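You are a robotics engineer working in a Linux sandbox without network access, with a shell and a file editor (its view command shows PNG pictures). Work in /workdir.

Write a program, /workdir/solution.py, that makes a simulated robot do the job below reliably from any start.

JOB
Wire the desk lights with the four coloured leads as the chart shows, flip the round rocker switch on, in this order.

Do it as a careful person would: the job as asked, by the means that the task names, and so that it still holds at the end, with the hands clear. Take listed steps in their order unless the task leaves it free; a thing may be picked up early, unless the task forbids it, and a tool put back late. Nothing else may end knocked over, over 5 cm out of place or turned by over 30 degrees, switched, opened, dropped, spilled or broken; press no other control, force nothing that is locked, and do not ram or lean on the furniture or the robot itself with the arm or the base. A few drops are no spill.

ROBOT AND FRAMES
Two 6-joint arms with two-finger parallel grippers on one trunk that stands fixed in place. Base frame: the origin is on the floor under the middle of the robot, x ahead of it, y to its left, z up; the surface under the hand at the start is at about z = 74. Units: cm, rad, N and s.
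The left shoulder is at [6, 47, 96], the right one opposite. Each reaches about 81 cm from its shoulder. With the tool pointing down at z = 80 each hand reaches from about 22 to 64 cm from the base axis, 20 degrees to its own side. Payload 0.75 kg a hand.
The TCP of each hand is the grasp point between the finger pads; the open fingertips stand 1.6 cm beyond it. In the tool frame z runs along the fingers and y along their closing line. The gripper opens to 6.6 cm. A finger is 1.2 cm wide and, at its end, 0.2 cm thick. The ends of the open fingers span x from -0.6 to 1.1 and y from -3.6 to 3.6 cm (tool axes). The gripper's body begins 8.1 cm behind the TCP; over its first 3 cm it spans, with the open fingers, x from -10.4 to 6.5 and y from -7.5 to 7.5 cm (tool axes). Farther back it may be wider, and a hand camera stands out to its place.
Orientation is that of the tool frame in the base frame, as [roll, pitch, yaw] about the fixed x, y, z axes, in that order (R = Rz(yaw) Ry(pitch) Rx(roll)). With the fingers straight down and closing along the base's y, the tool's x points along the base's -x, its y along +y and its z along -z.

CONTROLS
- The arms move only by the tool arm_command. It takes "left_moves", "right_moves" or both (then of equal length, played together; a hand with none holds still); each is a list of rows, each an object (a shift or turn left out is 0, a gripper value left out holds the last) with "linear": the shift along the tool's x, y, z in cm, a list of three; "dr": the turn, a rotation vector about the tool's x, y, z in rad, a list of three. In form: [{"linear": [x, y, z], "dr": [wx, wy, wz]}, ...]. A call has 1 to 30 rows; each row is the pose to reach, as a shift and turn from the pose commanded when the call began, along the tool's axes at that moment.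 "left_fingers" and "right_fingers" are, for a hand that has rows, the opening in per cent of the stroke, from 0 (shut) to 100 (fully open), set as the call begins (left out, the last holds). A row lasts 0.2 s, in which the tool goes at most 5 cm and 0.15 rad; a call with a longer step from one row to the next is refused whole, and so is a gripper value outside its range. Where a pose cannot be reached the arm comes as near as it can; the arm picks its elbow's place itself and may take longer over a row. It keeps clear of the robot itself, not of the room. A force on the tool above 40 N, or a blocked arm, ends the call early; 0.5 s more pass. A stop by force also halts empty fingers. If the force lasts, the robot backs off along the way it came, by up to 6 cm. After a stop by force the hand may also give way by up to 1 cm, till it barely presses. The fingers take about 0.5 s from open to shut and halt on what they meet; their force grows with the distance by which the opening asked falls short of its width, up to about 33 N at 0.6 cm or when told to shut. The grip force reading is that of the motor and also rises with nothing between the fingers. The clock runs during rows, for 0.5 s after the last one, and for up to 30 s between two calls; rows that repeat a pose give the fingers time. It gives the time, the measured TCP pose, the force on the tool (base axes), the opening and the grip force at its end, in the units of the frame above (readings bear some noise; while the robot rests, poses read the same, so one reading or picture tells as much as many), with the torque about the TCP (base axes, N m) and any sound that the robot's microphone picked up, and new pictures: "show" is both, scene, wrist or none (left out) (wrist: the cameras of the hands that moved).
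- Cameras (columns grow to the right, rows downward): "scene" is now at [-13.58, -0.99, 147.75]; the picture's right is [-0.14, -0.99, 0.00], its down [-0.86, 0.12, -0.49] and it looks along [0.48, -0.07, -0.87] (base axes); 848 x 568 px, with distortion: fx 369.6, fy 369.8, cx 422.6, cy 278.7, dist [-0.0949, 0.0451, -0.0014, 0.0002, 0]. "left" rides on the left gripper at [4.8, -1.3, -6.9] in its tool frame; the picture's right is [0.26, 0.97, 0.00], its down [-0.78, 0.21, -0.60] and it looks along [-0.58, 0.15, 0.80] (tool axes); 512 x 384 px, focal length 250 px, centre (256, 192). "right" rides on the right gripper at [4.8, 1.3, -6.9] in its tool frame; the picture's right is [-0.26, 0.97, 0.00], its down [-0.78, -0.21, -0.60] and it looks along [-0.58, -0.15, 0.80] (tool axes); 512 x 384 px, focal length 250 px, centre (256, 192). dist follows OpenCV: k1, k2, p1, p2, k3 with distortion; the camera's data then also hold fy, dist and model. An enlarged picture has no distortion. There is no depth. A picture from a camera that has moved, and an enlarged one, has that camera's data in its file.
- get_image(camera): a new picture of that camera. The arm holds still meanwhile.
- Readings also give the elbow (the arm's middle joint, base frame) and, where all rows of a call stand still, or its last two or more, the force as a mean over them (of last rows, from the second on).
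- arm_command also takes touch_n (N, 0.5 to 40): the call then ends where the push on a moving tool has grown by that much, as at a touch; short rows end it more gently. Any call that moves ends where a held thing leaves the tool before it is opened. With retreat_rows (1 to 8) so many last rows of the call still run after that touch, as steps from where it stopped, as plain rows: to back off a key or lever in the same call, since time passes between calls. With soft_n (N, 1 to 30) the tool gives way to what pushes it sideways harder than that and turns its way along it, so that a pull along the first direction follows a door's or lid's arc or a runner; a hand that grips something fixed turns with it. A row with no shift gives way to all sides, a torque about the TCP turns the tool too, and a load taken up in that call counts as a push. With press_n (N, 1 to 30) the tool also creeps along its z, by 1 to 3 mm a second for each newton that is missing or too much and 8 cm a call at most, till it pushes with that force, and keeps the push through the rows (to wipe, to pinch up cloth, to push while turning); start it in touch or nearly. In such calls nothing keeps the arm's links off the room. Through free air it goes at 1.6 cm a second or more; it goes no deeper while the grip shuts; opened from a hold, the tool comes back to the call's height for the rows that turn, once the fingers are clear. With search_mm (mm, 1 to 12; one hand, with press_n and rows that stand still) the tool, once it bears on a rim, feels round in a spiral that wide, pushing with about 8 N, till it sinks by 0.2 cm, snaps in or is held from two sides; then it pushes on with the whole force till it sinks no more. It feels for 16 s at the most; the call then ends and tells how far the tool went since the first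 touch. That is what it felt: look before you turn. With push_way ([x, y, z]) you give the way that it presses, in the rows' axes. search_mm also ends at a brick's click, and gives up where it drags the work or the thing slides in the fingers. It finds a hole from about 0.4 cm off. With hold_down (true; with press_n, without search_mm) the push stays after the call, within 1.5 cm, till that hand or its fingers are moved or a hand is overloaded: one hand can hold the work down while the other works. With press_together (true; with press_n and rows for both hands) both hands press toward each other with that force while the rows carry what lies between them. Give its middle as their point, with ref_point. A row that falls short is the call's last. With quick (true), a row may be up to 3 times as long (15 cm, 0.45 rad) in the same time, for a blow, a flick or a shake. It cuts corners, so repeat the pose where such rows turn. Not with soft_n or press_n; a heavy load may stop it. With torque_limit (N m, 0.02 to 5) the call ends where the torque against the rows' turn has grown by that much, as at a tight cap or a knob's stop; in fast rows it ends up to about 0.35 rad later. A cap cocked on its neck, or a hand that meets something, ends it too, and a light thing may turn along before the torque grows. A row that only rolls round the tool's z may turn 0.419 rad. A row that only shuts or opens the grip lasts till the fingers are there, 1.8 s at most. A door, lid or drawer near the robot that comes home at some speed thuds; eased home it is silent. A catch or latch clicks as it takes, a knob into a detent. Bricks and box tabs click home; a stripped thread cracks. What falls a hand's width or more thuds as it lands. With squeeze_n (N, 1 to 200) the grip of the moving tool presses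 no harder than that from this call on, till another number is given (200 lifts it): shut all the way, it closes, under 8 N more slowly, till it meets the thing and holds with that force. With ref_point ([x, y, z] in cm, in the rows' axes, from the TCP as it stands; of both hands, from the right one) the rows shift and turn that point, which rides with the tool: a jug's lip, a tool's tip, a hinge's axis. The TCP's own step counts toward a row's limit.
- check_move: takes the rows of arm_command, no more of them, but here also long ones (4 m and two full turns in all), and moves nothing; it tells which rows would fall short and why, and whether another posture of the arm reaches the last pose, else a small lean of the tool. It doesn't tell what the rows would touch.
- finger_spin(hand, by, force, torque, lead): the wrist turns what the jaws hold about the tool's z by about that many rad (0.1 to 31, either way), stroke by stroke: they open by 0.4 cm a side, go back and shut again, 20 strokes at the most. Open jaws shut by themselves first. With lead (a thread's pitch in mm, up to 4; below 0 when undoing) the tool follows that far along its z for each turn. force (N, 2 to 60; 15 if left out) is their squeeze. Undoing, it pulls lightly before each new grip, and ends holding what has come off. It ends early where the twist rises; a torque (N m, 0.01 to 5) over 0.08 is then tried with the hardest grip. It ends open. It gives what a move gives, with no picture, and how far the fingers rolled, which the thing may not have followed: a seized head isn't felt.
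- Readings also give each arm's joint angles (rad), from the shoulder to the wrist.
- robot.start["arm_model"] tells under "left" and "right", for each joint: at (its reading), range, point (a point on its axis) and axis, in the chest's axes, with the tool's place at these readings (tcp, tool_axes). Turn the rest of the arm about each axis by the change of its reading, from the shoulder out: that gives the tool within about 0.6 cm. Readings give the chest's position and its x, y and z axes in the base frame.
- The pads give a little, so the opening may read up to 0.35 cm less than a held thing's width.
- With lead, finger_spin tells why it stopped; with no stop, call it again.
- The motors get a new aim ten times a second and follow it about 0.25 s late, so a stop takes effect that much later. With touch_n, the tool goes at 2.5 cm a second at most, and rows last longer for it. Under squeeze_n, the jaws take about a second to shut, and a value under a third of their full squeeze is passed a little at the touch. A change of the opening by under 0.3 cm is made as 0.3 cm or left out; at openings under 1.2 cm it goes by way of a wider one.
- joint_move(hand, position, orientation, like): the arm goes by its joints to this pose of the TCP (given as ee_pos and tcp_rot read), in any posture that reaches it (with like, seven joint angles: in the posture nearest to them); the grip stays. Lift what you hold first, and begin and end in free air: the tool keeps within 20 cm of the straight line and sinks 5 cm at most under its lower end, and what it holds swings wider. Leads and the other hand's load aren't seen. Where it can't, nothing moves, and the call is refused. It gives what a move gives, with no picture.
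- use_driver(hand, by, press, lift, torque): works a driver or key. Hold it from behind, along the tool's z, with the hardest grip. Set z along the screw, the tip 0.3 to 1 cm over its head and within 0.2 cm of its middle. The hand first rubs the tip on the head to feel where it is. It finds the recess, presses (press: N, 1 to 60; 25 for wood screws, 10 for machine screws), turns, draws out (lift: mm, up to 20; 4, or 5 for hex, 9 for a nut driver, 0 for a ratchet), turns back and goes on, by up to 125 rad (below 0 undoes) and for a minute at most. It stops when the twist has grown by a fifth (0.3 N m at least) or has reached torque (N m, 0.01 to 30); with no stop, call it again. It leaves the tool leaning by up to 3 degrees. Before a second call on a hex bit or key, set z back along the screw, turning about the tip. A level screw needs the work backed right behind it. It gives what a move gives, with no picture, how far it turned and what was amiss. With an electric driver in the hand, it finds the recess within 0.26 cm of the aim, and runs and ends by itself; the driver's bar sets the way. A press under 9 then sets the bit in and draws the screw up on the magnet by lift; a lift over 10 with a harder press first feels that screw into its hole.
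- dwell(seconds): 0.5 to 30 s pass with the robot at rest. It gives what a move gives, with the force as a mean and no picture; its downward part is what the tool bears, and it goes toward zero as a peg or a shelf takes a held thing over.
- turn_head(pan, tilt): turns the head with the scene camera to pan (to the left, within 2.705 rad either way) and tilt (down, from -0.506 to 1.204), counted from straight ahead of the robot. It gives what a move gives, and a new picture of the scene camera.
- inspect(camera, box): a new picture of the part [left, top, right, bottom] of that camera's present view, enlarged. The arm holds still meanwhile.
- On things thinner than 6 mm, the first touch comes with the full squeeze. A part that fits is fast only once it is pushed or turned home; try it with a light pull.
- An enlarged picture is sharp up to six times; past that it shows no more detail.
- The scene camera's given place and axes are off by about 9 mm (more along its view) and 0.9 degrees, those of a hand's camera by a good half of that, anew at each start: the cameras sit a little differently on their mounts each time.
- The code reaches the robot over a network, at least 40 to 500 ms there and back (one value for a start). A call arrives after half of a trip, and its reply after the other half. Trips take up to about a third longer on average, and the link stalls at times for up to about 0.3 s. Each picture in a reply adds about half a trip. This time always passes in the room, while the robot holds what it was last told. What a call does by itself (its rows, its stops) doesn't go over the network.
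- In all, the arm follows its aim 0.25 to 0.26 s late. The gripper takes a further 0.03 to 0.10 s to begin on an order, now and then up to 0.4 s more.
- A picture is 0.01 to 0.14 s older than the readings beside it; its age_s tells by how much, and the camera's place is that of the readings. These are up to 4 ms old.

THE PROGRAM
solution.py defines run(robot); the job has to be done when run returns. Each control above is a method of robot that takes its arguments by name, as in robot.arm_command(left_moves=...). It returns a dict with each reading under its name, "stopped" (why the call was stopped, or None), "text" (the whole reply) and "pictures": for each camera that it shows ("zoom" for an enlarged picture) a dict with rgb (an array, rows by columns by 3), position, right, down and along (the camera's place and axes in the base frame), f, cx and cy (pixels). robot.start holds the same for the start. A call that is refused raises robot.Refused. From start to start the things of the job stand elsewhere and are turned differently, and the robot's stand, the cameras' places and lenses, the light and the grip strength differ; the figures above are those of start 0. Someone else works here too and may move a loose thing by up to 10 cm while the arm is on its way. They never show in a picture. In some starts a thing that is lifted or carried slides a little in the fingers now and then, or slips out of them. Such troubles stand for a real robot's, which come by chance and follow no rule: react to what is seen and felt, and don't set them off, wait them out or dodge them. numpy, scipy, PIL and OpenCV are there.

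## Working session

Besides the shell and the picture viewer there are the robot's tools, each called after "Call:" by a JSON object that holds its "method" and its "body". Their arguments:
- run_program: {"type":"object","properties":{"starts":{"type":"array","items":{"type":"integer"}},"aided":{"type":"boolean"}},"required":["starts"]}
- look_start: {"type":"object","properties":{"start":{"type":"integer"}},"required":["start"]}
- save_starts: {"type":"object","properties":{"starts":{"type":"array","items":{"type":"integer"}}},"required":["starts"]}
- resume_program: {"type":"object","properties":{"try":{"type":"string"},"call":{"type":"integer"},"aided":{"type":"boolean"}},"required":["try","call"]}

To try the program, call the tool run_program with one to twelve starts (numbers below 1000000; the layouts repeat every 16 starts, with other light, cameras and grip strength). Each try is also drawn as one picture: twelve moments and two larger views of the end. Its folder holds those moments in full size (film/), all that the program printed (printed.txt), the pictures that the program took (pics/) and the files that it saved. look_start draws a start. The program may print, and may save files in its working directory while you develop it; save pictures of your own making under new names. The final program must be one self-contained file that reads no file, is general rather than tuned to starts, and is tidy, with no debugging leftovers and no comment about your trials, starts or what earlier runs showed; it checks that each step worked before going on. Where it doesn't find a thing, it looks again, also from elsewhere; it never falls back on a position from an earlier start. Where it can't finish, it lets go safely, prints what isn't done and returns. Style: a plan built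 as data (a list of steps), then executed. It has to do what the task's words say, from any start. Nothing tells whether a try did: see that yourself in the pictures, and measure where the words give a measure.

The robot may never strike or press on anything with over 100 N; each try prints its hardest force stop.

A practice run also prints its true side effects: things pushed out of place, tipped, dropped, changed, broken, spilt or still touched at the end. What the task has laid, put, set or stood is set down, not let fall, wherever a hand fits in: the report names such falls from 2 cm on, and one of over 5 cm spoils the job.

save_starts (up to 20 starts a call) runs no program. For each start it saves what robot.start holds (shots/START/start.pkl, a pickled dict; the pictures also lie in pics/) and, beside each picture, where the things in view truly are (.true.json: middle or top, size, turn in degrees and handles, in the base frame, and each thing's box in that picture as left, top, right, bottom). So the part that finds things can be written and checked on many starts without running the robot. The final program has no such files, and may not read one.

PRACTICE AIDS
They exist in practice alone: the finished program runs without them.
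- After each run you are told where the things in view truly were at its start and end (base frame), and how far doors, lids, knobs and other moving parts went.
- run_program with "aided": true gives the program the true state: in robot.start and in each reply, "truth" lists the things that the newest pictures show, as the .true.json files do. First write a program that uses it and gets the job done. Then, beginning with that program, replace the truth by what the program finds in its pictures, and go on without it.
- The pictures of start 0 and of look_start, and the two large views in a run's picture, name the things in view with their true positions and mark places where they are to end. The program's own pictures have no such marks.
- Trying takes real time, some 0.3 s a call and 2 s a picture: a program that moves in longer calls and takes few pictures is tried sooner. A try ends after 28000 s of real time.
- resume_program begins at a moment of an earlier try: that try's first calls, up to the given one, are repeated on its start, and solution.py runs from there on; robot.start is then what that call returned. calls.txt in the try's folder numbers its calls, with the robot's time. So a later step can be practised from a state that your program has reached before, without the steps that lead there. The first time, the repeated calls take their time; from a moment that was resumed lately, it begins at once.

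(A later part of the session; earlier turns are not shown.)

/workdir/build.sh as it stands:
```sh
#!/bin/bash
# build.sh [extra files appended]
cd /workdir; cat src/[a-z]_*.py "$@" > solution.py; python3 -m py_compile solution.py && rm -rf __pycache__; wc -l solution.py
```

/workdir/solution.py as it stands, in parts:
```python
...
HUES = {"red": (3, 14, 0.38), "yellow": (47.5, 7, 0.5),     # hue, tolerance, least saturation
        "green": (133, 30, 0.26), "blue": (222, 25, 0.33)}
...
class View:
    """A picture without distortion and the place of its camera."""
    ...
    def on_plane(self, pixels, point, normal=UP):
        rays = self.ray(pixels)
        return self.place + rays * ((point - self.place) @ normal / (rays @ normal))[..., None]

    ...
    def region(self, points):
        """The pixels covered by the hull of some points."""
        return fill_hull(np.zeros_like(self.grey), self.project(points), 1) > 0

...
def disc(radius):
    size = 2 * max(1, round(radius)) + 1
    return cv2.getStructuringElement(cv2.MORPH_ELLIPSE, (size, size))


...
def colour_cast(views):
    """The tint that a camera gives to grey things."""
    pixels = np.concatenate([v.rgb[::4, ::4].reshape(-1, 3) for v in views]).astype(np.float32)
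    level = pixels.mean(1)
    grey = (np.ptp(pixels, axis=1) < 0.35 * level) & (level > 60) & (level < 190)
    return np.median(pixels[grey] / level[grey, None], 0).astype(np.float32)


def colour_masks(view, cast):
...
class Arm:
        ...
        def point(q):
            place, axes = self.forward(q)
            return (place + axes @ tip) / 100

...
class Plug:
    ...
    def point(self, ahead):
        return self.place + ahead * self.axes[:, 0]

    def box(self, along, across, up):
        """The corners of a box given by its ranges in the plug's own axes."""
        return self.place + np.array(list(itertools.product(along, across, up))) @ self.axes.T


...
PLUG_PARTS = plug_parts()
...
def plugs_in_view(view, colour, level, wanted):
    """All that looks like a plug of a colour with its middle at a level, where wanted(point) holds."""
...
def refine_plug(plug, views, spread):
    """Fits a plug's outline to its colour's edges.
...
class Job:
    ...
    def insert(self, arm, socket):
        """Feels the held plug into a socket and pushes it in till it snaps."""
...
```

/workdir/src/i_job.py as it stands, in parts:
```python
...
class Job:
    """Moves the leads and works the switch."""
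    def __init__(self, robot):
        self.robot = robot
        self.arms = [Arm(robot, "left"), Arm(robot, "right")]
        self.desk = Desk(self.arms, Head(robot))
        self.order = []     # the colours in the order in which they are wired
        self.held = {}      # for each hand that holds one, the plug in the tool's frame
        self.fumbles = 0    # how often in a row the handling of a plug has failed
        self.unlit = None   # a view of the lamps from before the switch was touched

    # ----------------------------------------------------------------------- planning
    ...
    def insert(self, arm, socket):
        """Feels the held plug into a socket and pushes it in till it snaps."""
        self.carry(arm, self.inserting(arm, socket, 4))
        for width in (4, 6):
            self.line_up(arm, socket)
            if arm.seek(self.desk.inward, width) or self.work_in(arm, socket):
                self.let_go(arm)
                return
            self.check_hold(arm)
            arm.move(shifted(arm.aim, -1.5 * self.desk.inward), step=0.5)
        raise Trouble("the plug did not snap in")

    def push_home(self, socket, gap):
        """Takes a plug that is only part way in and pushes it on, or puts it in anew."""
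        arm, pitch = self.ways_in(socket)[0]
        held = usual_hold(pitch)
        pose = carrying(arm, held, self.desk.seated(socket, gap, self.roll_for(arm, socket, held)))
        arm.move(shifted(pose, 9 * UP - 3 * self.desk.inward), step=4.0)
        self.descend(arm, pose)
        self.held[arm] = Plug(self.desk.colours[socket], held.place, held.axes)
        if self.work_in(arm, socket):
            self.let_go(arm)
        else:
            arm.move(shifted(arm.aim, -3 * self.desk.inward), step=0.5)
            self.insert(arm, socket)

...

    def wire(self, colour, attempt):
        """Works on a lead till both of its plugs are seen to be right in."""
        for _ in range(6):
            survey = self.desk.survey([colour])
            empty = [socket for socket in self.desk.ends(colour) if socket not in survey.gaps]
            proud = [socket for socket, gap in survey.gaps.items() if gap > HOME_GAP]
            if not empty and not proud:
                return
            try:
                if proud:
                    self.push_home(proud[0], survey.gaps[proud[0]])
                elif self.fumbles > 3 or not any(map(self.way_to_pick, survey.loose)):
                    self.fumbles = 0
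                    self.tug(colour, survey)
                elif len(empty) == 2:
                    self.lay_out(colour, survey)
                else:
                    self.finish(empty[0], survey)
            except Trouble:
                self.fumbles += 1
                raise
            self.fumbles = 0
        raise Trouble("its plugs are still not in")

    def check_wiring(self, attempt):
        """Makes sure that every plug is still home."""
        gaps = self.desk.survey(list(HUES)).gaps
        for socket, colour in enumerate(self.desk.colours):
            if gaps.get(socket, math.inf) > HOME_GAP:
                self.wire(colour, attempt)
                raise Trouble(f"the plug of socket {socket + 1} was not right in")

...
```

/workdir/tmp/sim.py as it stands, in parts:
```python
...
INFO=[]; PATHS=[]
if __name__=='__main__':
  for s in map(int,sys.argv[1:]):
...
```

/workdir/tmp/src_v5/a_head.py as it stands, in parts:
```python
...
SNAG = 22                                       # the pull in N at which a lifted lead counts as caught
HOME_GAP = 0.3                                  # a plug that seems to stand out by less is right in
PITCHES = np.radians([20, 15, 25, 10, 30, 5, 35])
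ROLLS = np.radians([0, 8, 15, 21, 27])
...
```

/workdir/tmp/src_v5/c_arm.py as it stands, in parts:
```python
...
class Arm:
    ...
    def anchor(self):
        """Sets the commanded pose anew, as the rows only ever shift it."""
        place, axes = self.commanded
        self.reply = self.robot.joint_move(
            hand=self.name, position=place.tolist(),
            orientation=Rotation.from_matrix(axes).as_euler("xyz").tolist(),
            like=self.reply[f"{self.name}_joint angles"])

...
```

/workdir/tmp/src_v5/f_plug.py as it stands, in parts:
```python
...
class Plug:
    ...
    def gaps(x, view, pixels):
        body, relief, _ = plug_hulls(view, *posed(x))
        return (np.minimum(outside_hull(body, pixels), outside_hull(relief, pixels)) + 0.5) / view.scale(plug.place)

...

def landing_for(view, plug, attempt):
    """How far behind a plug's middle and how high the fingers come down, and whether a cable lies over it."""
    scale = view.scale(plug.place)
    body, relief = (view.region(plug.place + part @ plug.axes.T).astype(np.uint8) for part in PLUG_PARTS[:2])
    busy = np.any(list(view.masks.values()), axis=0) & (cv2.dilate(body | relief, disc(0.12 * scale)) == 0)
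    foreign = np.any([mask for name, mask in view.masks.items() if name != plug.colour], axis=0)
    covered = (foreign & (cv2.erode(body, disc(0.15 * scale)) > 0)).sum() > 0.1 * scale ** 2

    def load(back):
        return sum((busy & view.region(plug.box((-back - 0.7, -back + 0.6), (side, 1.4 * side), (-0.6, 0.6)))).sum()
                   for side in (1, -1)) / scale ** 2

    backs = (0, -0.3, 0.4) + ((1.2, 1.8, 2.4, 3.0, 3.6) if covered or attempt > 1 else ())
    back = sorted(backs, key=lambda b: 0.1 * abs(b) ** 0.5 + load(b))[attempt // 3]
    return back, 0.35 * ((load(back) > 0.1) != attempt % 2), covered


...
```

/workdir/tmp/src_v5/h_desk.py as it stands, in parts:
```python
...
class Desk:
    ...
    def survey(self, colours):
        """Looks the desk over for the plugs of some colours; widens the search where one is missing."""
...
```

```bash
cd /workdir && python - <<'E'
import re
p='src/i_job.py'; s=open(p).read()
s=s.replace('''        self.fumbles = 0    # how often in a row the handling of a plug has failed
''','''        self.fumbles = 0    # how often in a row the handling of a plug has failed
        self.homes = {}     # for each socket, the gap at which its plug was seen when it had just snapped in
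''')
s=s.replace('''        """Feels the held plug into a socket and pushes it in till it snaps."""
''','''        """Feels the held plug into a socket and pushes it in till it snaps."""
        self.homes.pop(socket, None)
''')
s=s.replace('''        """Takes a plug that is only part way in and pushes it on, or puts it in anew."""
''','''        """Takes a plug that is only part way in and pushes it on, or puts it in anew."""
        self.homes.pop(socket, None)
''')
s=s.replace('''    def wire(self, colour, attempt):
''','''    def standing_out(self, gaps):
        """The sockets whose plugs are not right in, or have been drawn out since they were."""
        return [socket for socket, gap in gaps.items()
                if gap > min(HOME_GAP, self.homes.setdefault(socket, gap) + PLAY)]

    def wire(self, colour, attempt):
''')
s=s.replace('''            proud = [socket for socket, gap in survey.gaps.items() if gap > HOME_GAP]
''','''            proud = self.standing_out(survey.gaps)
''')
s=s.replace('''            if gaps.get(socket, math.inf) > HOME_GAP:
''','''            if socket not in gaps or socket in self.standing_out(gaps):
''')
open(p,'w').write(s)
p='src/a_head.py'; s=open(p).read()
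s=s.replace('''HOME_GAP = 0.3                                  # a plug that seems to stand out by less is right in
''','''HOME_GAP = 0.3                                  # a plug that seems to stand out by less is right in,
PLAY = 0.17                                     # unless it has since come out by more than this
''')
open(p,'w').write(s)
E
diff -r tmp/src_v5 src; ./build.sh tmp/dev.py tmp/trace.py; cat src/c_arm.py
```

```text
diff -r tmp/src_v5/a_head.py src/a_head.py
56c56,57
< HOME_GAP = 0.3                                  # a plug that seems to stand out by less is right in
---
> HOME_GAP = 0.3                                  # a plug that seems to stand out by less is right in,
> PLAY = 0.17                                     # unless it has since come out by more than this
diff -r tmp/src_v5/i_job.py src/i_job.py
12a13
>         self.homes = {}     # for each socket, the gap at which its plug was seen when it had just snapped in
248a250
>         self.homes.pop(socket, None)
260a263
>         self.homes.pop(socket, None)
326a330,334
>     def standing_out(self, gaps):
>         """The sockets whose plugs are not right in, or have been drawn out since they were."""
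>         return [socket for socket, gap in gaps.items()
>                 if gap > min(HOME_GAP, self.homes.setdefault(socket, gap) + PLAY)]
> 
332c340
<             proud = [socket for socket, gap in survey.gaps.items() if gap > HOME_GAP]
---
>             proud = self.standing_out(survey.gaps)
355c363
<             if gaps.get(socket, math.inf) > HOME_GAP:
---
>             if socket not in gaps or socket in self.standing_out(gaps):
1683 solution.py
# --------------------------------------------------------------------------- arms

class Arm:
    """One arm, moved by true poses: its joint and camera errors are taken off."""

    def __init__(self, robot, name):
        self.robot, self.name = robot, name
        self.side = 1 if name == "left" else -1
        self.shoulder = SHOULDER * [1, self.side, 1]
        self.errors = np.zeros(12)      # six joint offsets, the camera's shift and turn
        self.reply = robot.start
        self.commanded = self.reading()
        self.trim = np.zeros(6)         # what the joints need beyond their usual sag and lag
        self.lag = np.zeros(6)          # the way each joint last went
        self.aim = self.pose()
        view = View(robot.start["pictures"][name], name)
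        place, axes = self.reading()
        self.mount = (axes.T @ (view.place - place), axes.T @ view.axes)

    def forward(self, q):
        upper = rot_z(q[0]) @ rot_y(q[1])
        lower = upper @ rot_y(q[2])
        axes = lower @ rot_z(q[3]) @ rot_y(q[4]) @ rot_z(q[5])
        return self.shoulder + upper @ UPPER_ARM + FOREARM * lower[:, 2] + HAND * axes[:, 2], axes

    def inverse(self, place, axes):
        wrist = place - HAND * axes[:, 2] - self.shoulder
        upper, crook = np.linalg.norm(UPPER_ARM), math.atan2(UPPER_ARM[0], UPPER_ARM[2])
        span = np.clip(np.linalg.norm(wrist), 1, upper + FOREARM - 1e-6)
        swing = math.atan2(wrist[1], wrist[0])
        lean = (math.atan2(math.hypot(wrist[0], wrist[1]), wrist[2]) - crook
                - math.acos((upper ** 2 + span ** 2 - FOREARM ** 2) / (2 * upper * span)))
        bend = crook + math.acos((span ** 2 - upper ** 2 - FOREARM ** 2) / (2 * upper * FOREARM))
        m = (rot_z(swing) @ rot_y(lean + bend)).T @ axes
        return np.array([swing, lean, bend, math.atan2(m[1, 2], m[0, 2]),
                         math.acos(np.clip(m[2, 2], -1, 1)), math.atan2(m[2, 1], -m[2, 0])])

    def joints_for(self, pose):
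        return self.inverse(pose[:3], axes_of(pose)) - self.errors[:6]

    def sticks_out(self, q):
        """Whether the elbow stands out beyond the robot's own outline."""
        back, out, _ = rot_z(q[0]) @ rot_y(q[1]) @ UPPER_ARM * [-1, self.side, 1]
        return back > 14 or out > 4

    def reaches(self, pose, spare=0.0):
        q = self.joints_for(pose)
        return (q[1] < 1.17 - spare and 0.45 + 2 * spare < q[2] < 2.75 and 0.2 + 2 * spare < q[4] < 2.05
                and abs(q[3]) < 2.0 and abs(q[5]) < 2.85 and plate_clearance(pose) > 20 * spare
                and not self.sticks_out(q))

    def bearing(self, point):
        return math.atan2(point[1] - self.shoulder[1], point[0] - self.shoulder[0])

    def spans(self, point):
        return np.linalg.norm(point - self.shoulder) < SPAN

    def within_reach(self, point):
        """A point high over the desk, moved toward the shoulder if it is too far from it."""
        while not self.spans(point):
            point = point + 0.5 * unit((self.shoulder - point) * [1, 1, 0])
        return point

    def aloft(self, point, low):
        """The pose at a point that is easiest on the wrist; nearing the height of a low pose, it turns into that."""
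        poses = [np.r_[point, self.bearing(point), pitch, 0] for pitch in np.radians(range(0, 125, 3))]
        pose = min(poses, key=lambda p: abs(self.joints_for(p)[4] - 0.7) + 9 * (not self.reaches(p)))
        share = np.clip((point[2] - low[2] - np.array([0, 4, 0])) / [14, 22, 14], 0, 1)
        return np.r_[point, low[3:] + share * (pose[3:] - low[3:])]

    def reading(self):
        return (np.array(self.reply[f"{self.name}_ee_pos"], float),
                Rotation.from_euler("xyz", self.reply[f"{self.name}_tcp_rot"]).as_matrix())

    def joints(self):
        angles = np.delete(self.reply[f"{self.name}_joint angles"], 2)      # the third joint is never used
        return angles * np.where([1, 0, 0, 1, 0, 1], -self.side, 1)

    def tool(self):
        return self.forward(self.joints() + self.errors[:6])

    def as_pose(self, place, axes):
        yaw, roll, pitch = Rotation.from_matrix(axes @ DOWN).as_euler("ZXY")
        middle = -self.side * rad(50)
        return np.r_[place, middle + wrap(yaw - middle), -pitch, roll]

    def pose(self):
        return self.as_pose(*self.tool())

    def width(self):
        return self.reply[f"{self.name}_grip_width"]

    def camera(self, joints, errors=None):
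        errors = self.errors if errors is None else errors
        place, axes = self.forward(joints + errors[:6])
        return place + axes @ (self.mount[0] + errors[6:9]), axes @ turn(errors[9:]) @ self.mount[1]

    def look(self, at=None, zoom=1.0):
        """A picture from this hand, enlarged round a point if one is given."""
        if at is None:
            picture = self.robot.get_image(camera=self.name)["pictures"][self.name]
        else:
            plain = self.robot.start["pictures"][self.name]
            view = View(plain, self.name)
            view.place, view.axes = self.camera(self.joints())
            box = zoom_box(view.project(at), view.grey.shape, zoom)
            picture = self.robot.inspect(camera=self.name, box=box)["pictures"]["zoom"]
        view = View(picture, self.name, self.joints())
        view.place, view.axes = self.camera(view.joints)
        place, axes = self.tool()
        for side in (-self.side, self.side)[:1 if self.width() < 2 else 2]:
            view.hidden |= view.region(place + finger_hull(self.width(), side) @ axes.T)
        return view

    def command(self, rows, **options):
        """One call of the arm; tells whether it ran to its end."""
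        self.reply = self.robot.arm_command(**{f"{self.name}_moves": rows}, **options)
        if self.reply["stopped"]:
            self.commanded, self.aim = self.reading(), self.pose()
        return not self.reply["stopped"]

    def send(self, joint_rows, opening=None, **options):
        """Plays rows of joint aims."""
        if opening is not None:
            options[f"{self.name}_fingers"] = 100 * opening / STROKE
        for first in range(0, len(joint_rows), 30):
            place, axes = self.commanded
            targets = [self.forward(q) for q in joint_rows[first:first + 30]]
            rows = [{"linear": (axes.T @ (p - place)).tolist(), "dr": turn_vector(axes.T @ a).tolist()}
                    for p, a in targets]
            if not self.command(rows, **options):
                raise Trouble(self.reply["stopped"])
            self.commanded = targets[-1]

    def eased(self, pose):
        """A pose near the given one that the arm reaches."""
        pose = pose.copy()
        for _ in range(40):
            if self.reaches(pose, -0.03):
                break
            q = self.joints_for(pose)
            if plate_clearance(pose) < -0.5 or self.sticks_out(q):
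                pose[0] += 0.4
            elif q[4] < 0.2:
                pose[4:] *= 0.93
            else:
                pose[:2] += 0.4 * unit(self.shoulder[:2] - pose[:2])
        return pose

    def move(self, *poses, step=3.0, lead=0.0, **options):
        """Goes through poses in straight lines, leading each joint by its friction lag and a lead if given."""
        path = []
        for start, end in zip((self.aim,) + poses, poses):
            count = math.ceil(max(np.linalg.norm(end[:3] - start[:3]) / step,
                                  np.linalg.norm(end[3:] - start[3:]) / 0.09, 1))
            path += [start + (end - start) * (i + 1) / count for i in range(count)]
        if len(path) > 2:
            path[-1:] = [0.3 * path[-2] + 0.7 * path[-1], path[-1]]
        path = [self.eased(pose) for pose in path]
        rows, last = [], self.joints_for(self.aim)
        for pose in path:
            q = self.joints_for(pose)
            moving = np.abs(q - last) > 0.002
            self.lag[moving] = np.sign(q - last)[moving]
            last = np.where(moving, q, last)
            sag = GRAVITY_SAG + math.sin(q[1]) * LEANING_SAG
            rows.append(q + sag + self.lag * FRICTION_LAG + self.trim + lead)
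        self.aim = path[-1]
        self.send(self.spaced(rows), **options)

    def spaced(self, rows):
        """Puts in more rows where a step would be too long."""
        result, last = [], self.inverse(*self.commanded)
        for q in rows:
            (p0, a0), (p1, a1) = self.forward(last), self.forward(q)
            count = math.ceil(max(np.linalg.norm(p1 - p0) / 4.2,
                                  np.linalg.norm(turn_vector(a0.T @ a1)) / 0.13, 1))
            result += [last + wrap(q - last) * (i + 1) / count for i in range(count)]
            last = q
        return result

    def creep(self, *poses):
        """Goes on in short steps, making up each time for half of what the joints were short."""
        for pose in poses:
            self.trim = np.clip(self.trim + 0.5 * wrap(self.joints_for(self.aim) - self.joints()), -0.04, 0.04)
            self.move(pose, step=0.8)

    def miss(self):
        return self.aim[:3] - self.tool()[0]

    def unload(self):
        """Rises a little if the fingers bear on the desk."""
        if self.reply[f"{self.name}_force"][2] > 7:
            self.move(shifted(self.aim, 0.15 * UP))

    def grip(self, opening):
        self.command([{}] * 3, **{f"{self.name}_fingers": 100 * opening / STROKE})

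    def heard(self, sound):
        return sound in (self.reply.get("heard") or "")

    def seek(self, way, width):
        """Advances gently along a direction and feels round for a hole; tells whether something snapped in."""
        ran_out = self.command([{}] * 5, press_n=9, push_way=(self.tool()[1].T @ way).tolist(), search_mm=width)
        snapped = self.heard("snap")
        if ran_out:
            self.commanded, self.aim = self.reading(), self.pose()
            self.anchor()
        return snapped or self.heard("snap")

    def yielding(self, force, tip):
        """How far each joint gives when a point of the tool pushes with a force.

        Where the soft first joint can't do its share, the others make up for it by pushing a little aside."""
        def point(q):
            place, axes = self.forward(q)
            return (place + axes @ tip) / 100

        levers = np.array([point(self.joints() + d) - point(self.joints()) for d in 1e-4 * np.eye(6)]) / 1e-4
        aside, torque = np.cross(UP, unit(force)), levers[0] @ force
        if (excess := abs(torque) - MOST_YIELD * STIFFNESS[0]) > 0:
            force = force - math.copysign(excess, torque) / (levers[0] @ aside) * aside
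        return levers @ force / STIFFNESS

    def push(self, poses, tip, way, forces, sound):
        """Pushes along a way with one force after another, till a sound is heard; tells if it was.

        Between the forces it steers a point of the tool back onto its line."""
        def off_line():
            place, axes = self.tool()
            return poses[-1][:3] + axes_of(poses[-1]) @ tip - place - axes @ tip

        done, steer = False, np.zeros(3)
        try:
            for force in forces:
                self.move(*(shifted(pose, steer) for pose in poses), lead=self.yielding(force * way, tip))
                if done := self.heard(sound):
                    break
                steer = np.clip(steer + 1.5 * np.cross(way, np.cross(off_line(), way)), -1.6, 1.6)
            self.aim = shifted(poses[-1], -off_line())
            self.move(self.aim, self.aim)
        except Trouble as trouble:
            print(f"The push ended early: {trouble}")
        return done or self.heard(sound)

    def anchor(self):
        """Sets the commanded pose anew, as the rows only ever shift it."""
        place, axes = self.commanded
        self.reply = self.robot.joint_move(
            hand=self.name, position=place.tolist(),
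            orientation=Rotation.from_matrix(axes).as_euler("xyz").tolist(),
            like=self.reply[f"{self.name}_joint angles"])

    def park(self):
        """Goes up and out of the scene camera's view, with the fingers open."""
        rest = np.array([30, 43 * self.side, 98, 0, 0, 0], float)
        if np.linalg.norm(self.aim - rest) > 0.01:
            self.move(shifted(self.aim, max(0, 86 - self.aim[2]) * UP))
            self.trim[:] = 0
            self.move(rest, step=4.0, opening=STROKE)
            self.anchor()


def finger_hull(opening, side):
    return (FINGER_HULL + LEFT * opening / 2) * [1, side, 1]


def plate_clearance(pose):
    return pose[0] + (BODY_HULL @ axes_of(pose)[0]).min() - PLATE_EDGE + 3 * max(0, pose[2] - 86)


def zoom_box(pixel, shape, zoom):
    size = np.array(shape[::-1]) / zoom
    corner = np.clip(pixel - size / 2, 0, np.array(shape[::-1]) - size)
    return [int(v) for v in np.r_[corner, corner + size].round()]


class Head:
    """The scene camera, with the error of its mount taken off."""

    def __init__(self, robot):
        self.robot = robot
        self.errors = np.zeros(6)
        self.plain = None

    def face(self, pan, tilt):
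        self.plain = self.robot.turn_head(pan=pan, tilt=tilt)["pictures"]["scene"]

    def camera(self, told, errors=None):
        errors = self.errors if errors is None else errors
        return told[0] + told[1] @ errors[:3], told[1] @ turn(errors[3:])

    def look(self, at, span):
        """An enlarged picture that shows a span of some centimetres round a point."""
        view = View(self.plain, "scene")
        view.place, view.axes = self.camera(view.told)
        zoom = max(1.0, view.grey.shape[1] / (span * view.scale(at)))
        offset = view.project(at) - view.centre
        bulge = 1 + self.plain.get("dist", [0])[0] * (offset @ offset) / view.f ** 2
        box = zoom_box(view.centre + offset * bulge, view.grey.shape, zoom)
        view = View(self.robot.inspect(camera="scene", box=box)["pictures"]["zoom"], "scene")
        view.place, view.axes = self.camera(view.told)
        return view
```

Call:
{"method": "run_program", "body": {"starts": [104], "aided": false}}

```text
start 104: the program ran to its end; ended at 644 s after 346 calls; force stops 0; side effects: none; picture: runs/027_start104/film.png
truly, at the start (base frame, cm): blue lead middle [29.2, -3.3, 74.5]; blue plug middle [42.6, -3.5, 74.7], turned -101.0 degrees; blue plug middle [40.0, -9.1, 74.7], turned -108.0 degrees; red lead middle [30.4, 7.3, 74.3]; red plug middle [42.4, 12.2, 74.7], turned -85.0 degrees; red plug middle [42.8, 5.8, 74.7], turned -85.0 degrees; green lead middle [29.8, -16.6, 74.3]; green plug middle [42.5, -17.4, 74.7], turned -108.0 degrees; green plug middle [40.6, -23.4, 74.7], turned -108.0 degrees; yellow lead middle [31.1, 21.4, 74.4]; yellow plug middle [43.6, 23.9, 74.7], turned -91.0 degrees; yellow plug middle [43.5, 17.8, 74.7], turned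 -94.0 degrees; round rocker switch middle [51.8, 1.5, 79.0], turned to -10.0 degrees (shut -10.0, open 10.0); wiring chart middle [65.1, 6.5, 87.3], turned -90.0 degrees
truly, at the end (base frame, cm): blue lead middle [34.2, 32.1, 76.9]; blue plug middle [46.5, 23.8, 76.5], turned -90.0 degrees; blue plug middle [46.4, 36.9, 76.4], turned 92.0 degrees; red lead middle [39.1, -18.6, 75.0]; red plug middle [46.4, -32.0, 76.4], turned -91.0 degrees; red plug middle [46.5, -1.8, 76.4], turned -88.0 degrees; green lead middle [35.1, -0.9, 75.0]; green plug middle [46.5, 14.2, 76.5], turned -90.0 degrees; green plug middle [46.5, -15.5, 76.4], turned -91.0 degrees; yellow lead middle [34.1, 9.8, 76.4]; yellow plug middle [46.4, 4.7, 76.5], turned 91.0 degrees; yellow plug middle [46.4, 19.0, 76.4], turned -90.0 degrees; round rocker switch middle [51.8, 1.4, 79.0], turned to 10.0 degrees (shut -10.0, open 10.0); hinge tub middle [59.5, 60.0, 77.4], turned -90.0 degrees; try square middle [67.6, 43.6, 74.7], turned -85.0 degrees
truly, parts that move: round rocker switch turns from -10 (shut) to 10 (open) degrees: -10 at the start, -10 to 10 on the way, 10 at the end
The lights are wired and switched on.
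real 1158
```

```bash
cd /workdir && grep -vE "yielding|grip ->" runs/027_start104/log.txt | cut -c1-210 | sed -n 14,36p; echo; grep -h -A12 "hoist" runs/025_start*/log.txt runs/022_start*/log.txt >/dev/null; python - <<'E'
import re,glob
import numpy as np
for f in sorted(glob.glob('runs/02[257]_start*/log.txt')):
    L=open(f).read().split('\n'); out=[]
    for i,l in enumerate(L):
        m=re.search(r'hoist (\w+) over .* tail \[(.*)\]',l)
        if not m: continue
        tail=[float(v) for v in m.group(2).split()]
        nxt=next(x for x in L[i+1:] if 'survey' in x or 'insert' in x or 'lay_down' in x)
        sv=next(x for x in L[i+1:] if 'survey' in x)
        p=re.search(r'<(\w+) \[(.*?)\] (-?\d+)',sv)
        ins=re.search(r'insert \w+ (\d)',nxt)
        if p and ins:
            pl=[float(v) for v in p.group(2).split()]
            out.append(f"{p.group(1)[0]}{m.group(1)[0].upper()}{ins.group(1)} aim y{tail[1]:.0f} got y{pl[1]:.0f} h{p.group(3)}")
    print(f.split('/')[1][4:], ' | '.join(out))
E
```

```text
[93]   push -> True [-4.8, 3.7, -6.3] tip [46.73 23.51 76.62]
[101]   survey -> <blue [35.03 47.29 74.91] 60 fit 0.88> gaps {1: -0.05}
[101] pick left <blue [35.03 47.29 74.91] 60 fit 0.88> 0.26
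[103]   landing_for -> <blue [34.98 47.19 74.92] 58 fit 0.96> (0, np.float64(0.0), np.False_)
[109] insert left 0
[112]   measure_hold -> [-0.03  0.    1.11] pitch 16.1
[116] seek 4 miss [ 0.02  0.07 -0.  ] pose [-1. 16.  0.]
   [call 117] STOP stopped in row 5 (left hand): it sank and bears again, or is held from two sides; the commanded pose is now the measured one
   [call 117] heard: snap
[117]   seek -> True went [0.81, -0.05, 0.14] pose [ 1. 14.  0.] t 195.1
[125]   survey ->  gaps {0: -0.03, 1: -0.05}
[128]   survey -> <red [42.88  5.66 74.85] 0 fit 0.86> <red [42.54 12.06 74.85] 0 fit 0.83> gaps {}
[128] pick left <red [42.88  5.66 74.85] 0 fit 0.86> 0.52
[130]   landing_for -> <red [42.87  5.64 74.86] 4 fit 0.96> (0, np.float64(0.0), np.False_)
[136] hoist left over [34.41  9.09] tail [42.95 -9.22]
[139] insert left 5
[143]   measure_hold -> [0.04 0.   1.2 ] pitch 24.3
[147] seek 4 miss [ 0.01  0.05 -0.04] pose [-1. 24.  0.]
   [call 148] left hand out of reach, approached as far as the arm can: row 5 (row 5: joint 2 at its end (1 is at the shoulder); short by 0.0 cm and 0.0 rad)
   [call 148] heard: snap
[149]   seek -> True went None pose [-1. 21.  3.] t 280.1
[157]   survey -> <red [40.31 -5.68 74.85] -10 fit 0.83> gaps {5: -0.0}
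[157] pick right <red [40.31 -5.68 74.85] -10 fit 0.83> 0.26

start34 bL0 aim y13 got y20 h-40 | gR6 aim y7 got y5 h90 | rR5 aim y-37 got y-40 h-60 | yL2 aim y-5 got y-9 h-60
start38 bL1 aim y43 got y45 h50 | rL5 aim y-11 got y-3 h-20 | yL2 aim y1 got y4 h-40 | gR6 aim y12 got y5 h30
start41 bL0 aim y17 got y25 h-40 | gR6 aim y8 got y4 h70 | rL5 aim y-13 got y-8 h-130 | yL2 aim y5 got y5 h-40
start43 bL0 aim y20 got y28 h-30 | rL5 aim y-13 got y-8 h-70 | yL2 aim y-1 got y-3 h-70 | gR6 aim y9 got y5 h50
start45 bL1 aim y43 got y43 h50 | rR5 aim y-32 got y-32 h-60 | yL2 aim y-2 got y1 h-70 | gR6 aim y9 got y6 h60
start47 bL0 aim y8 got y12 h-40 | rL5 aim y-14 got y0 h40 | yL2 aim y-2 got y-1 h-80 | gR6 aim y10 got y8 h60
start48 bL0 aim y11 got y18 h-70 | rL5 aim y-12 got y-3 h-20 | yL2 aim y2 got y4 h-40 | gR6 aim y11 got y10 h60
start49 bL0 aim y5 got y14 h-40 | rR5 aim y-43 got y-41 h-70 | yL2 aim y-13 got y-6 h-60 | gR6 aim y6 got y2 h40
start51 bL1 aim y45 got y46 h60 | rL5 aim y-14 got y-4 h-30 | yL2 aim y1 got y3 h-30 | gR6 aim y10 got y3 h40
start52 bL0 aim y11 got y19 h-40 | rR5 aim y-37 got y-37 h-50 | yL2 aim y-9 got y-5 h-60 | gR6 aim y8 got y7 h60
start53 yL2 aim y-13 got y-8 h-70 | bL0 aim y18 got y22 h-30 | gR6 aim y5 got y8 h70 | rR5 aim y-42 got y-41 h-80
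start55 bL0 aim y14 got y16 h-60 | rR5 aim y-37 got y-38 h-60 | yL2 aim y-10 got y-6 h-60 | gR6 aim y6 got y4 h60
start56 bL1 aim y43 got y44 h50 | rL5 aim y-9 got y-6 h-20 | yL2 aim y-3 got y3 h-20 | gR6 aim y12 got y4 h120
start58 bL0 aim y13 got y22 h-40 | rL5 aim y-14 got y-12 h-40 | yL2 aim y-2 got y-1 h-70 | gR6 aim y12 got y9 h40
start60 bL0 aim y6 got y12 h-70 | rL5 aim y-15 got y-6 h40 | yL2 aim y-0 got y3 h-50 | gR6 aim y12 got y-1 h40
start62 bL0 aim y3 got y11 h-30 | rR5 aim y-43 got y-43 h-60 | yL2 aim y-13 got y-12 h-70 | gR6 aim y5 got y5 h60
start66 bL0 aim y13 got y20 h-40 | gR6 aim y7 got y4 h90 | rR5 aim y-37 got y-38 h-50 | yL2 aim y-5 got y-6 h-60
start70 bL1 aim y45 got y45 h40 | rL5 aim y-11 got y-7 h-10 | yL2 aim y-3 got y-1 h-60 | gR6 aim y10 got y9 h50
start104 bL1 aim y45 got y47 h60 | rL5 aim y-9 got y-6 h-10 | yL2 aim y-3 got y-2 h-60 | gR6 aim y12 got y9 h70
```

```bash
cd /workdir && cat > tmp/rl5.py <<'E'
import re,glob,pickle,cv2,sys
import numpy as np
tiles=[];hand=[]
for f in sorted(glob.glob(sys.argv[1]+'/log.txt')):
    L=open(f).read().split('\n')
    for i,l in enumerate(L):
        if re.search(r'insert left 5',l):
            sv=next(x for x in L[i+1:] if 'survey' in x); n=int(re.match(r'\[(\d+)',sv).group(1))
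            lf=next((x for x in L[i+1:] if 'landing_for' in x),None); m=int(re.match(r'\[(\d+)',lf).group(1))
            calls=[]
            with open(f.replace('log.txt','calls.pkl'),'rb') as h:
                for _ in range(m+1): calls.append(pickle.load(h))
            a=cv2.imdecode(calls[n-1][2]['pictures']['zoom']['rgb'],-1)[...,::-1]
            b=cv2.imdecode(calls[m][2]['pictures']['zoom']['rgb'],-1)[...,::-1]
            a=cv2.resize(a[:,130:],(300,240),interpolation=cv2.INTER_AREA); b=cv2.resize(b,(240,240),interpolation=cv2.INTER_AREA)
            t=np.ascontiguousarray(np.hstack([a,b])); cv2.putText(t,f.split('/')[1],(3,232),0,0.5,(0,255,255),1)
            tiles.append(t); break
while len(tiles)%3: tiles.append(np.zeros_like(tiles[0]))
cv2.imwrite('tmp/rl5.png',np.vstack([np.hstack(tiles[i:i+3]) for i in range(0,len(tiles),3)]))
E
python tmp/rl5.py 'runs/02[257]_start*'
```

```text
(no output)
```

View /workdir/tmp/rl5.png

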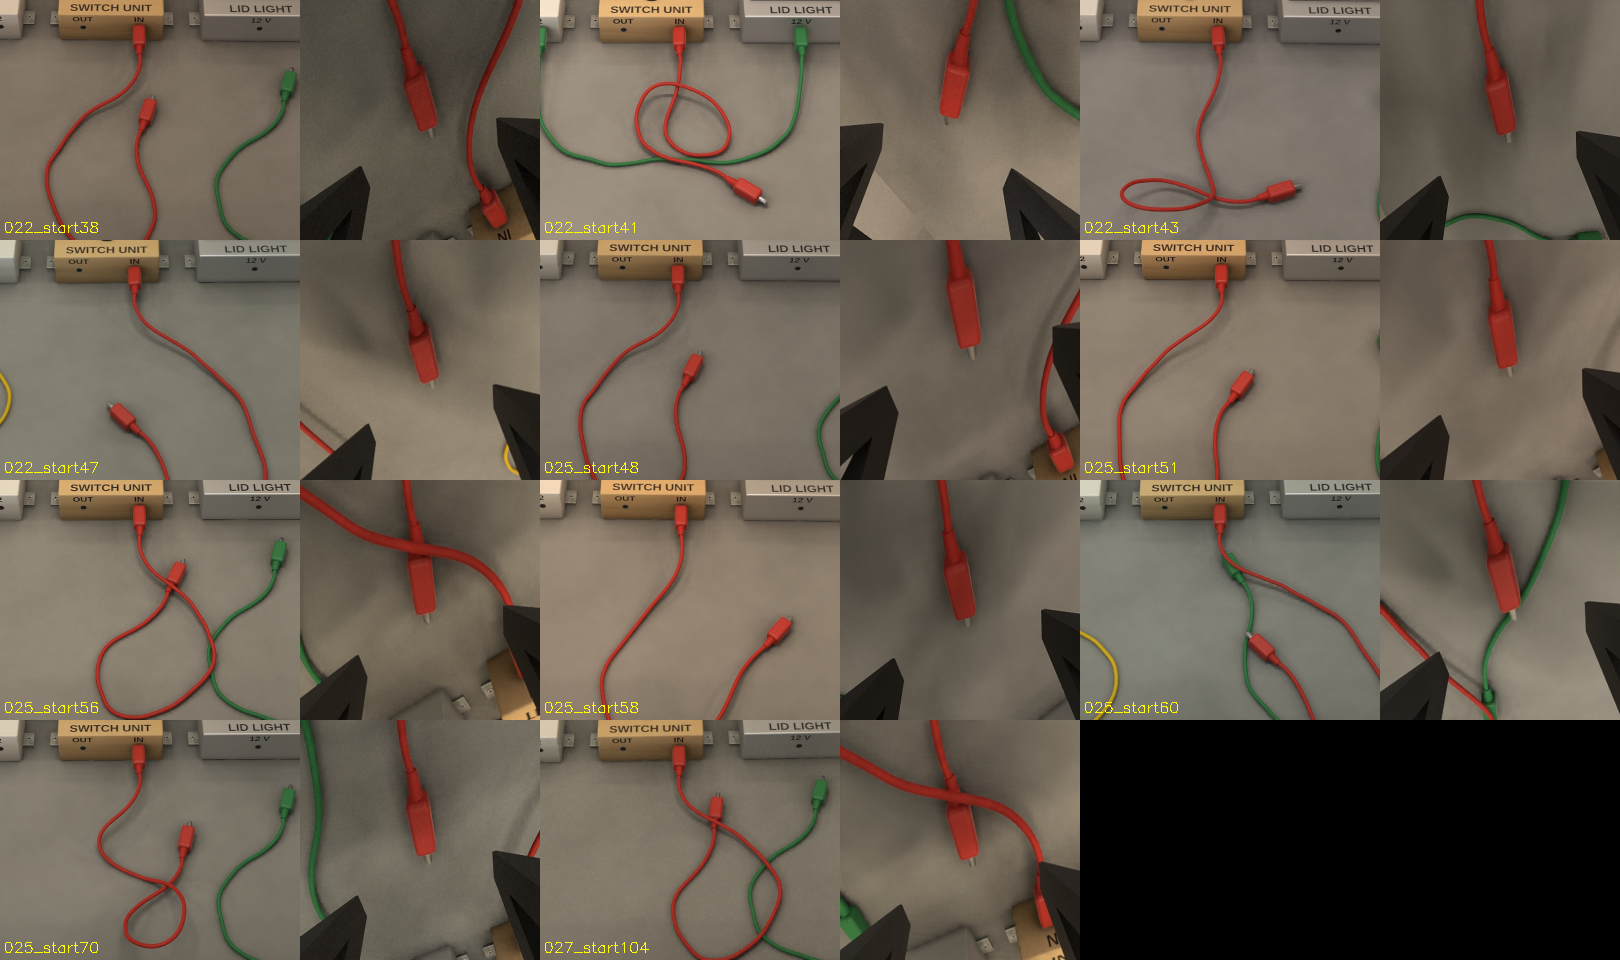

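```bash
cd /workdir && sed -n '/^class Plug/,/^def plug_hulls/p' solution.py | head -50; grep -n "def colour_cast" -A8 solution.py; cat runs/026_start104/pics/203_zoom.json; echo; cat runs/026_start104/pics/179_zoom.json; python - <<'E'
from PIL import Image
for n in (203,179): print(Image.open(f'/workdir/runs/026_start104/pics/{n}_zoom.png').size)
E
```

```text
class Plug:
    """The middle of a plug's body and its axes: x toward the barrel, z up."""
    colour: str
    place: np.ndarray
    axes: np.ndarray
    fit: float = 0.0

    @property
    def heading(self):
        return math.atan2(self.axes[1, 0], self.axes[0, 0])

    def point(self, ahead):
        return self.place + ahead * self.axes[:, 0]

    def box(self, along, across, up):
        """The corners of a box given by its ranges in the plug's own axes."""
        return self.place + np.array(list(itertools.product(along, across, up))) @ self.axes.T


def plug_parts():
    """Points on the hulls of a plug's body, its relief and its barrel."""
    signs = np.array(list(itertools.product((-1, 1), repeat=3)))
    ways = unit(np.array(list(itertools.product((0, 1), repeat=3))[1:], float))
    body = signs[:, None] * (np.array([PLUG_LENGTH, PLUG_WIDTH, PLUG_WIDTH]) / 2 + PLUG_ROUNDING * (ways - 1))
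    angles = np.linspace(0, 2 * math.pi, 12, endpoint=False)

    def ring(x, radius):
        return np.c_[np.full(12, x), radius * np.cos(angles), radius * np.sin(angles)]

    end = PLUG_LENGTH / 2
    return (body.reshape(-1, 3), np.r_[ring(-end, 0.45), ring(-end - RELIEF, 0.31)],
            np.r_[ring(end, 0.27), ring(end + BARREL - 0.1, 0.25)])


PLUG_PARTS = plug_parts()


def plug_hulls(view, place, axes):
185:def colour_cast(views):
186-    """The tint that a camera gives to grey things."""
187-    pixels = np.concatenate([v.rgb[::4, ::4].reshape(-1, 3) for v in views]).astype(np.float32)
188-    level = pixels.mean(1)
189-    grey = (np.ptp(pixels, axis=1) < 0.35 * level) & (level > 60) & (level < 190)
190-    return np.median(pixels[grey] / level[grey, None], 0).astype(np.float32)
191-
192-
193-def colour_masks(view, cast):
{"position": [31.46, -0.67, 86.44], "right": [0.5374, 0.8355, 0.1143], "down": [0.4598, -0.4038, 0.7909], "along": [0.707, -0.3725, -0.6012], "f": 423.8, "cx": 284.8, "cy": 325.5, "age_s": 0.048}
{"position": [35.95, -2.18, 81.29], "right": [-0.2312, 0.9673, -0.1041], "down": [0.3912, 0.1903, 0.9004], "along": [0.8908, 0.1674, -0.4224], "f": 600.0, "cx": 254.8, "cy": 259.2, "age_s": 0.038}(512, 384)
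(512, 384)
```

```bash
cd /workdir && ./build.sh && cp solution.py tmp/sol_mod.py && cat > tmp/across.py <<'E'
import sys,glob,json,os
sys.path.insert(0,'tmp')
from sol_mod import *
from multiprocessing import Pool
def load(f):
    j=json.load(open(f.replace('.png','.json'))); j['rgb']=cv2.imread(f)[...,::-1].copy(); return j
def work(d):
    out=[]
    side={}
    for cam in ('left','right'):
        vs=[View(load(f),cam) for f in sorted(glob.glob(f'{d}/pics/*_{cam}.png'))[1:11]]
        side[cam]=colour_cast(vs)
    for f in sorted(glob.glob(d+'/pics/*_zoom.png')):
        j=json.load(open(f.replace('.png','.json')))
        if not 415<j['f']<432 or j['position'][2]>100: continue
        cam='left' if j['along'][1]<0 and j['position'][1]>0 or j['position'][1]>8 else 'right'
        v=View(load(f),cam); v.masks=colour_masks(v,side[cam])
        mid=v.on_plane(np.array([256,192.]),np.array([0,0,74.75]))
        ps=[p for c in HUES for p in plugs_in_view(v,c,74.75,lambda q:np.linalg.norm(q-mid)<3) if p.fit>0.35]
        if not ps: out.append((f,None,None)); continue
        p=min(ps,key=lambda p:np.linalg.norm(p.point(-0.7)-mid)-2*p.fit-0.5*p.axes[:,0]@v.axes[:,2])
        p=refine_plug(p,[v],(0.4,0.4,0.3,0.05,0.03,0.2))
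        scale=v.scale(p.place)
        body, relief = (v.region(p.place + part @ p.axes.T).astype(np.uint8) for part in PLUG_PARTS[:2])
        busy = np.any(list(v.masks.values()), axis=0) & (cv2.dilate(body | relief, disc(0.12 * scale)) == 0)
        regs=[v.region(p.box((0.3,3.0),(0.8*s,1.5*s),(0,0.9))) for s in (1,-1)]
        a=[(busy&r).sum()/scale**2 for r in regs]
        im=v.rgb.copy()
        for r in regs: cv2.drawContours(im,cv2.findContours(r.astype(np.uint8),0,1)[0],-1,(255,255,255),1)
        out.append((f,a,im[40:340,106:406]))
    return out
if __name__=='__main__':
    with Pool(2) as P: R=sum(P.map(work,sorted(glob.glob('runs/02[567]_start*'))),[])
    print(len(R),sum(r[1] is None for r in R))
    R=sorted([r for r in R if r[1]],key=lambda r:-min(r[1]))
    print([round(min(r[1]),2) for r in R[:40]])
    T=[]
    for f,a,im in R[:24]:
        im=cv2.resize(im[...,::-1],(250,250)); cv2.putText(im,f"{f.split('/')[1][:3]} {f.split('/')[1][9:]} {f.split('/')[-1][:3]} {a[0]:.2f} {a[1]:.2f}",(3,242),0,0.5,(0,255,255),1); T.append(im)
    cv2.imwrite('tmp/across.png',np.vstack([np.hstack(T[i:i+6]) for i in range(0,24,6)]))
E
time python tmp/across.py
```

```text
1605 solution.py
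236 1
[np.float64(0.31), np.float64(0.29), np.float64(0.29), np.float64(0.27), np.float64(0.25), np.float64(0.25), np.float64(0.24), np.float64(0.2), np.float64(0.2), np.float64(0.1), np.float64(0.06), np.float64(0.03), np.float64(0.01), np.float64(0.0), np.float64(0.0), np.float64(0.0), np.float64(0.0), np.float64(0.0), np.float64(0.0), np.float64(0.0), np.float64(0.0), np.float64(0.0), np.float64(0.0), np.float64(0.0), np.float64(0.0), np.float64(0.0), np.float64(0.0), np.float64(0.0), np.float64(0.0), np.float64(0.0), np.float64(0.0), np.float64(0.0), np.float64(0.0), np.float64(0.0), np.float64(0.0), np.float64(0.0), np.float64(0.0), np.float64(0.0), np.float64(0.0), np.float64(0.0)]
real	0m21.985s
user	0m40.206s
sys	0m0.835s
```

View /workdir/tmp/across.png

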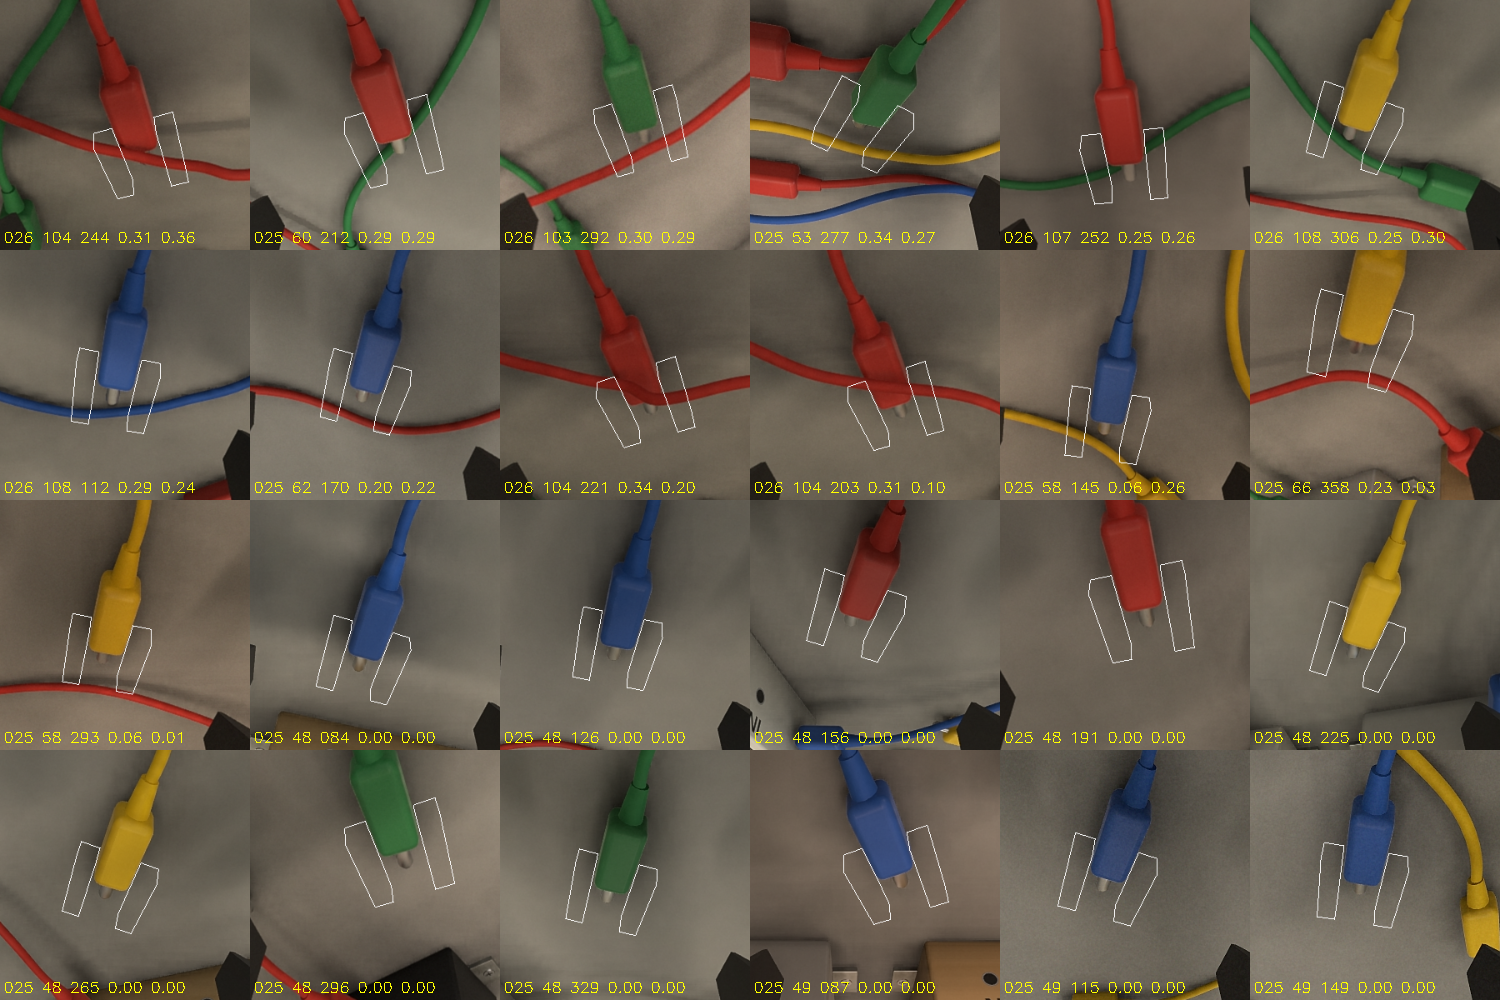

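```bash
cd /workdir && python - <<'E'
p='src/i_job.py'; s=open(p).read()
if 'def landing_for' not in s:
    import glob
    p=[f for f in glob.glob('src/*.py') if 'def landing_for' in open(f).read()][0]; s=open(p).read()
print(p)
s=s.replace('''and whether a cable lies over it."""''','''and whether a cable may lie over it."""''')
s=s.replace('''    covered = (foreign & (cv2.erode(body, disc(0.15 * scale)) > 0)).sum() > 0.1 * scale ** 2
''','''    covered = (foreign & (cv2.erode(body, disc(0.15 * scale)) > 0)).sum() > 0.1 * scale ** 2
    crossed = all((busy & view.region(plug.box((0, 3), (0.8 * side, 1.5 * side), (0, 0.9)))).sum() > 0.08 * scale ** 2
                  for side in (1, -1))
''')
s=s.replace('''!= attempt % 2), covered
''','''!= attempt % 2), covered or crossed
''')
open(p,'w').write(s)
E
diff -r tmp/src_v5 src | tail -22; sed -n 1,8p runs/027_start104/log.txt | cut -c1-200; sed -n 55,66p runs/027_start104/calls.txt; sed -n 238,242p runs/026_start104/calls.txt; cat build.sh
```

```text
src/f_plug.py
>     return back, 0.35 * ((load(back) > 0.1) != attempt % 2), covered or crossed
diff -r tmp/src_v5/i_job.py src/i_job.py
12a13
>         self.homes = {}     # for each socket, the gap at which its plug was seen when it had just snapped in
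248a250
>         self.homes.pop(socket, None)
260a263
>         self.homes.pop(socket, None)
326a330,334
>     def standing_out(self, gaps):
>         """The sockets whose plugs are not right in, or have been drawn out since they were."""
>         return [socket for socket, gap in gaps.items()
>                 if gap > min(HOME_GAP, self.homes.setdefault(socket, gap) + PLAY)]
> 
332c340
<             proud = [socket for socket, gap in survey.gaps.items() if gap > HOME_GAP]
---
>             proud = self.standing_out(survey.gaps)
355c363
<             if gaps.get(socket, math.inf) > HOME_GAP:
---
>             if socket not in gaps or socket in self.standing_out(gaps):
[57]   calibrate -> {'right': 210, 'scene': 203, 'left': 430}
[66]   survey -> <red [43.    5.66 74.85] 0 fit 0.86> <red [42.48 12.05 74.85] 0 fit 0.84> <yellow [43.77 23.8  74.91] 0 fit 0.90> <yellow [43.63 17.69 74.91] 0 fit 0.87> <green [ 40.37 -23.59  74.8 ]
[66]   choose_order -> (('blue', 'red', 'yellow', 'green'), array([ 48.24,  36.81,  76.57,  47.59, -32.22,  76.45]))
[69]   survey -> <blue [42.55 -3.57 74.85] -10 fit 0.91> <blue [39.94 -9.26 74.85] -20 fit 0.87> gaps {}
[69] pick left <blue [42.55 -3.57 74.85] -10 fit 0.91> 0.35
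[71]   landing_for -> <blue [42.63 -3.64 74.85] -11 fit 0.97> (0, np.float64(0.0), np.False_)
[76]   grip -> 0 width 1.29 miss [ 0.14 -0.06  0.04]
[77] hoist left over [33.46 -4.93] tail [41.45 44.78]
55 60.6 s arm_command
56 63.9 s arm_command
57 64.7 s joint_move
58 72.0 s arm_command
59 72.8 s arm_command
60 73.6 s joint_move
61 74.5 s arm_command
62 75.2 s arm_command
63 76.0 s joint_move
64 76.1 s inspect
65 76.2 s inspect
66 76.3 s inspect
238 408.5 s arm_command
239 410.4 s arm_command
240 411.2 s joint_move
241 411.3 s inspect
242 411.4 s inspect
#!/bin/bash
# build.sh [extra files appended]
cd /workdir; cat src/[a-z]_*.py "$@" > solution.py; python3 -m py_compile solution.py && rm -rf __pycache__; wc -l solution.py
```

```bash
cd /workdir && cat > tmp/reseat.py <<'E'
REPLAY = ('027_start104', 57)
def _order(s, attempt):
    s.order = ('red', 'yellow', 'green'); s.homes[5] = -0.02
    for arm in s.arms: arm.anchor()
Job.choose_order = _order
E
./build.sh tmp/dev.py tmp/trace.py tmp/reseat.py
```

```text
1690 solution.py
```

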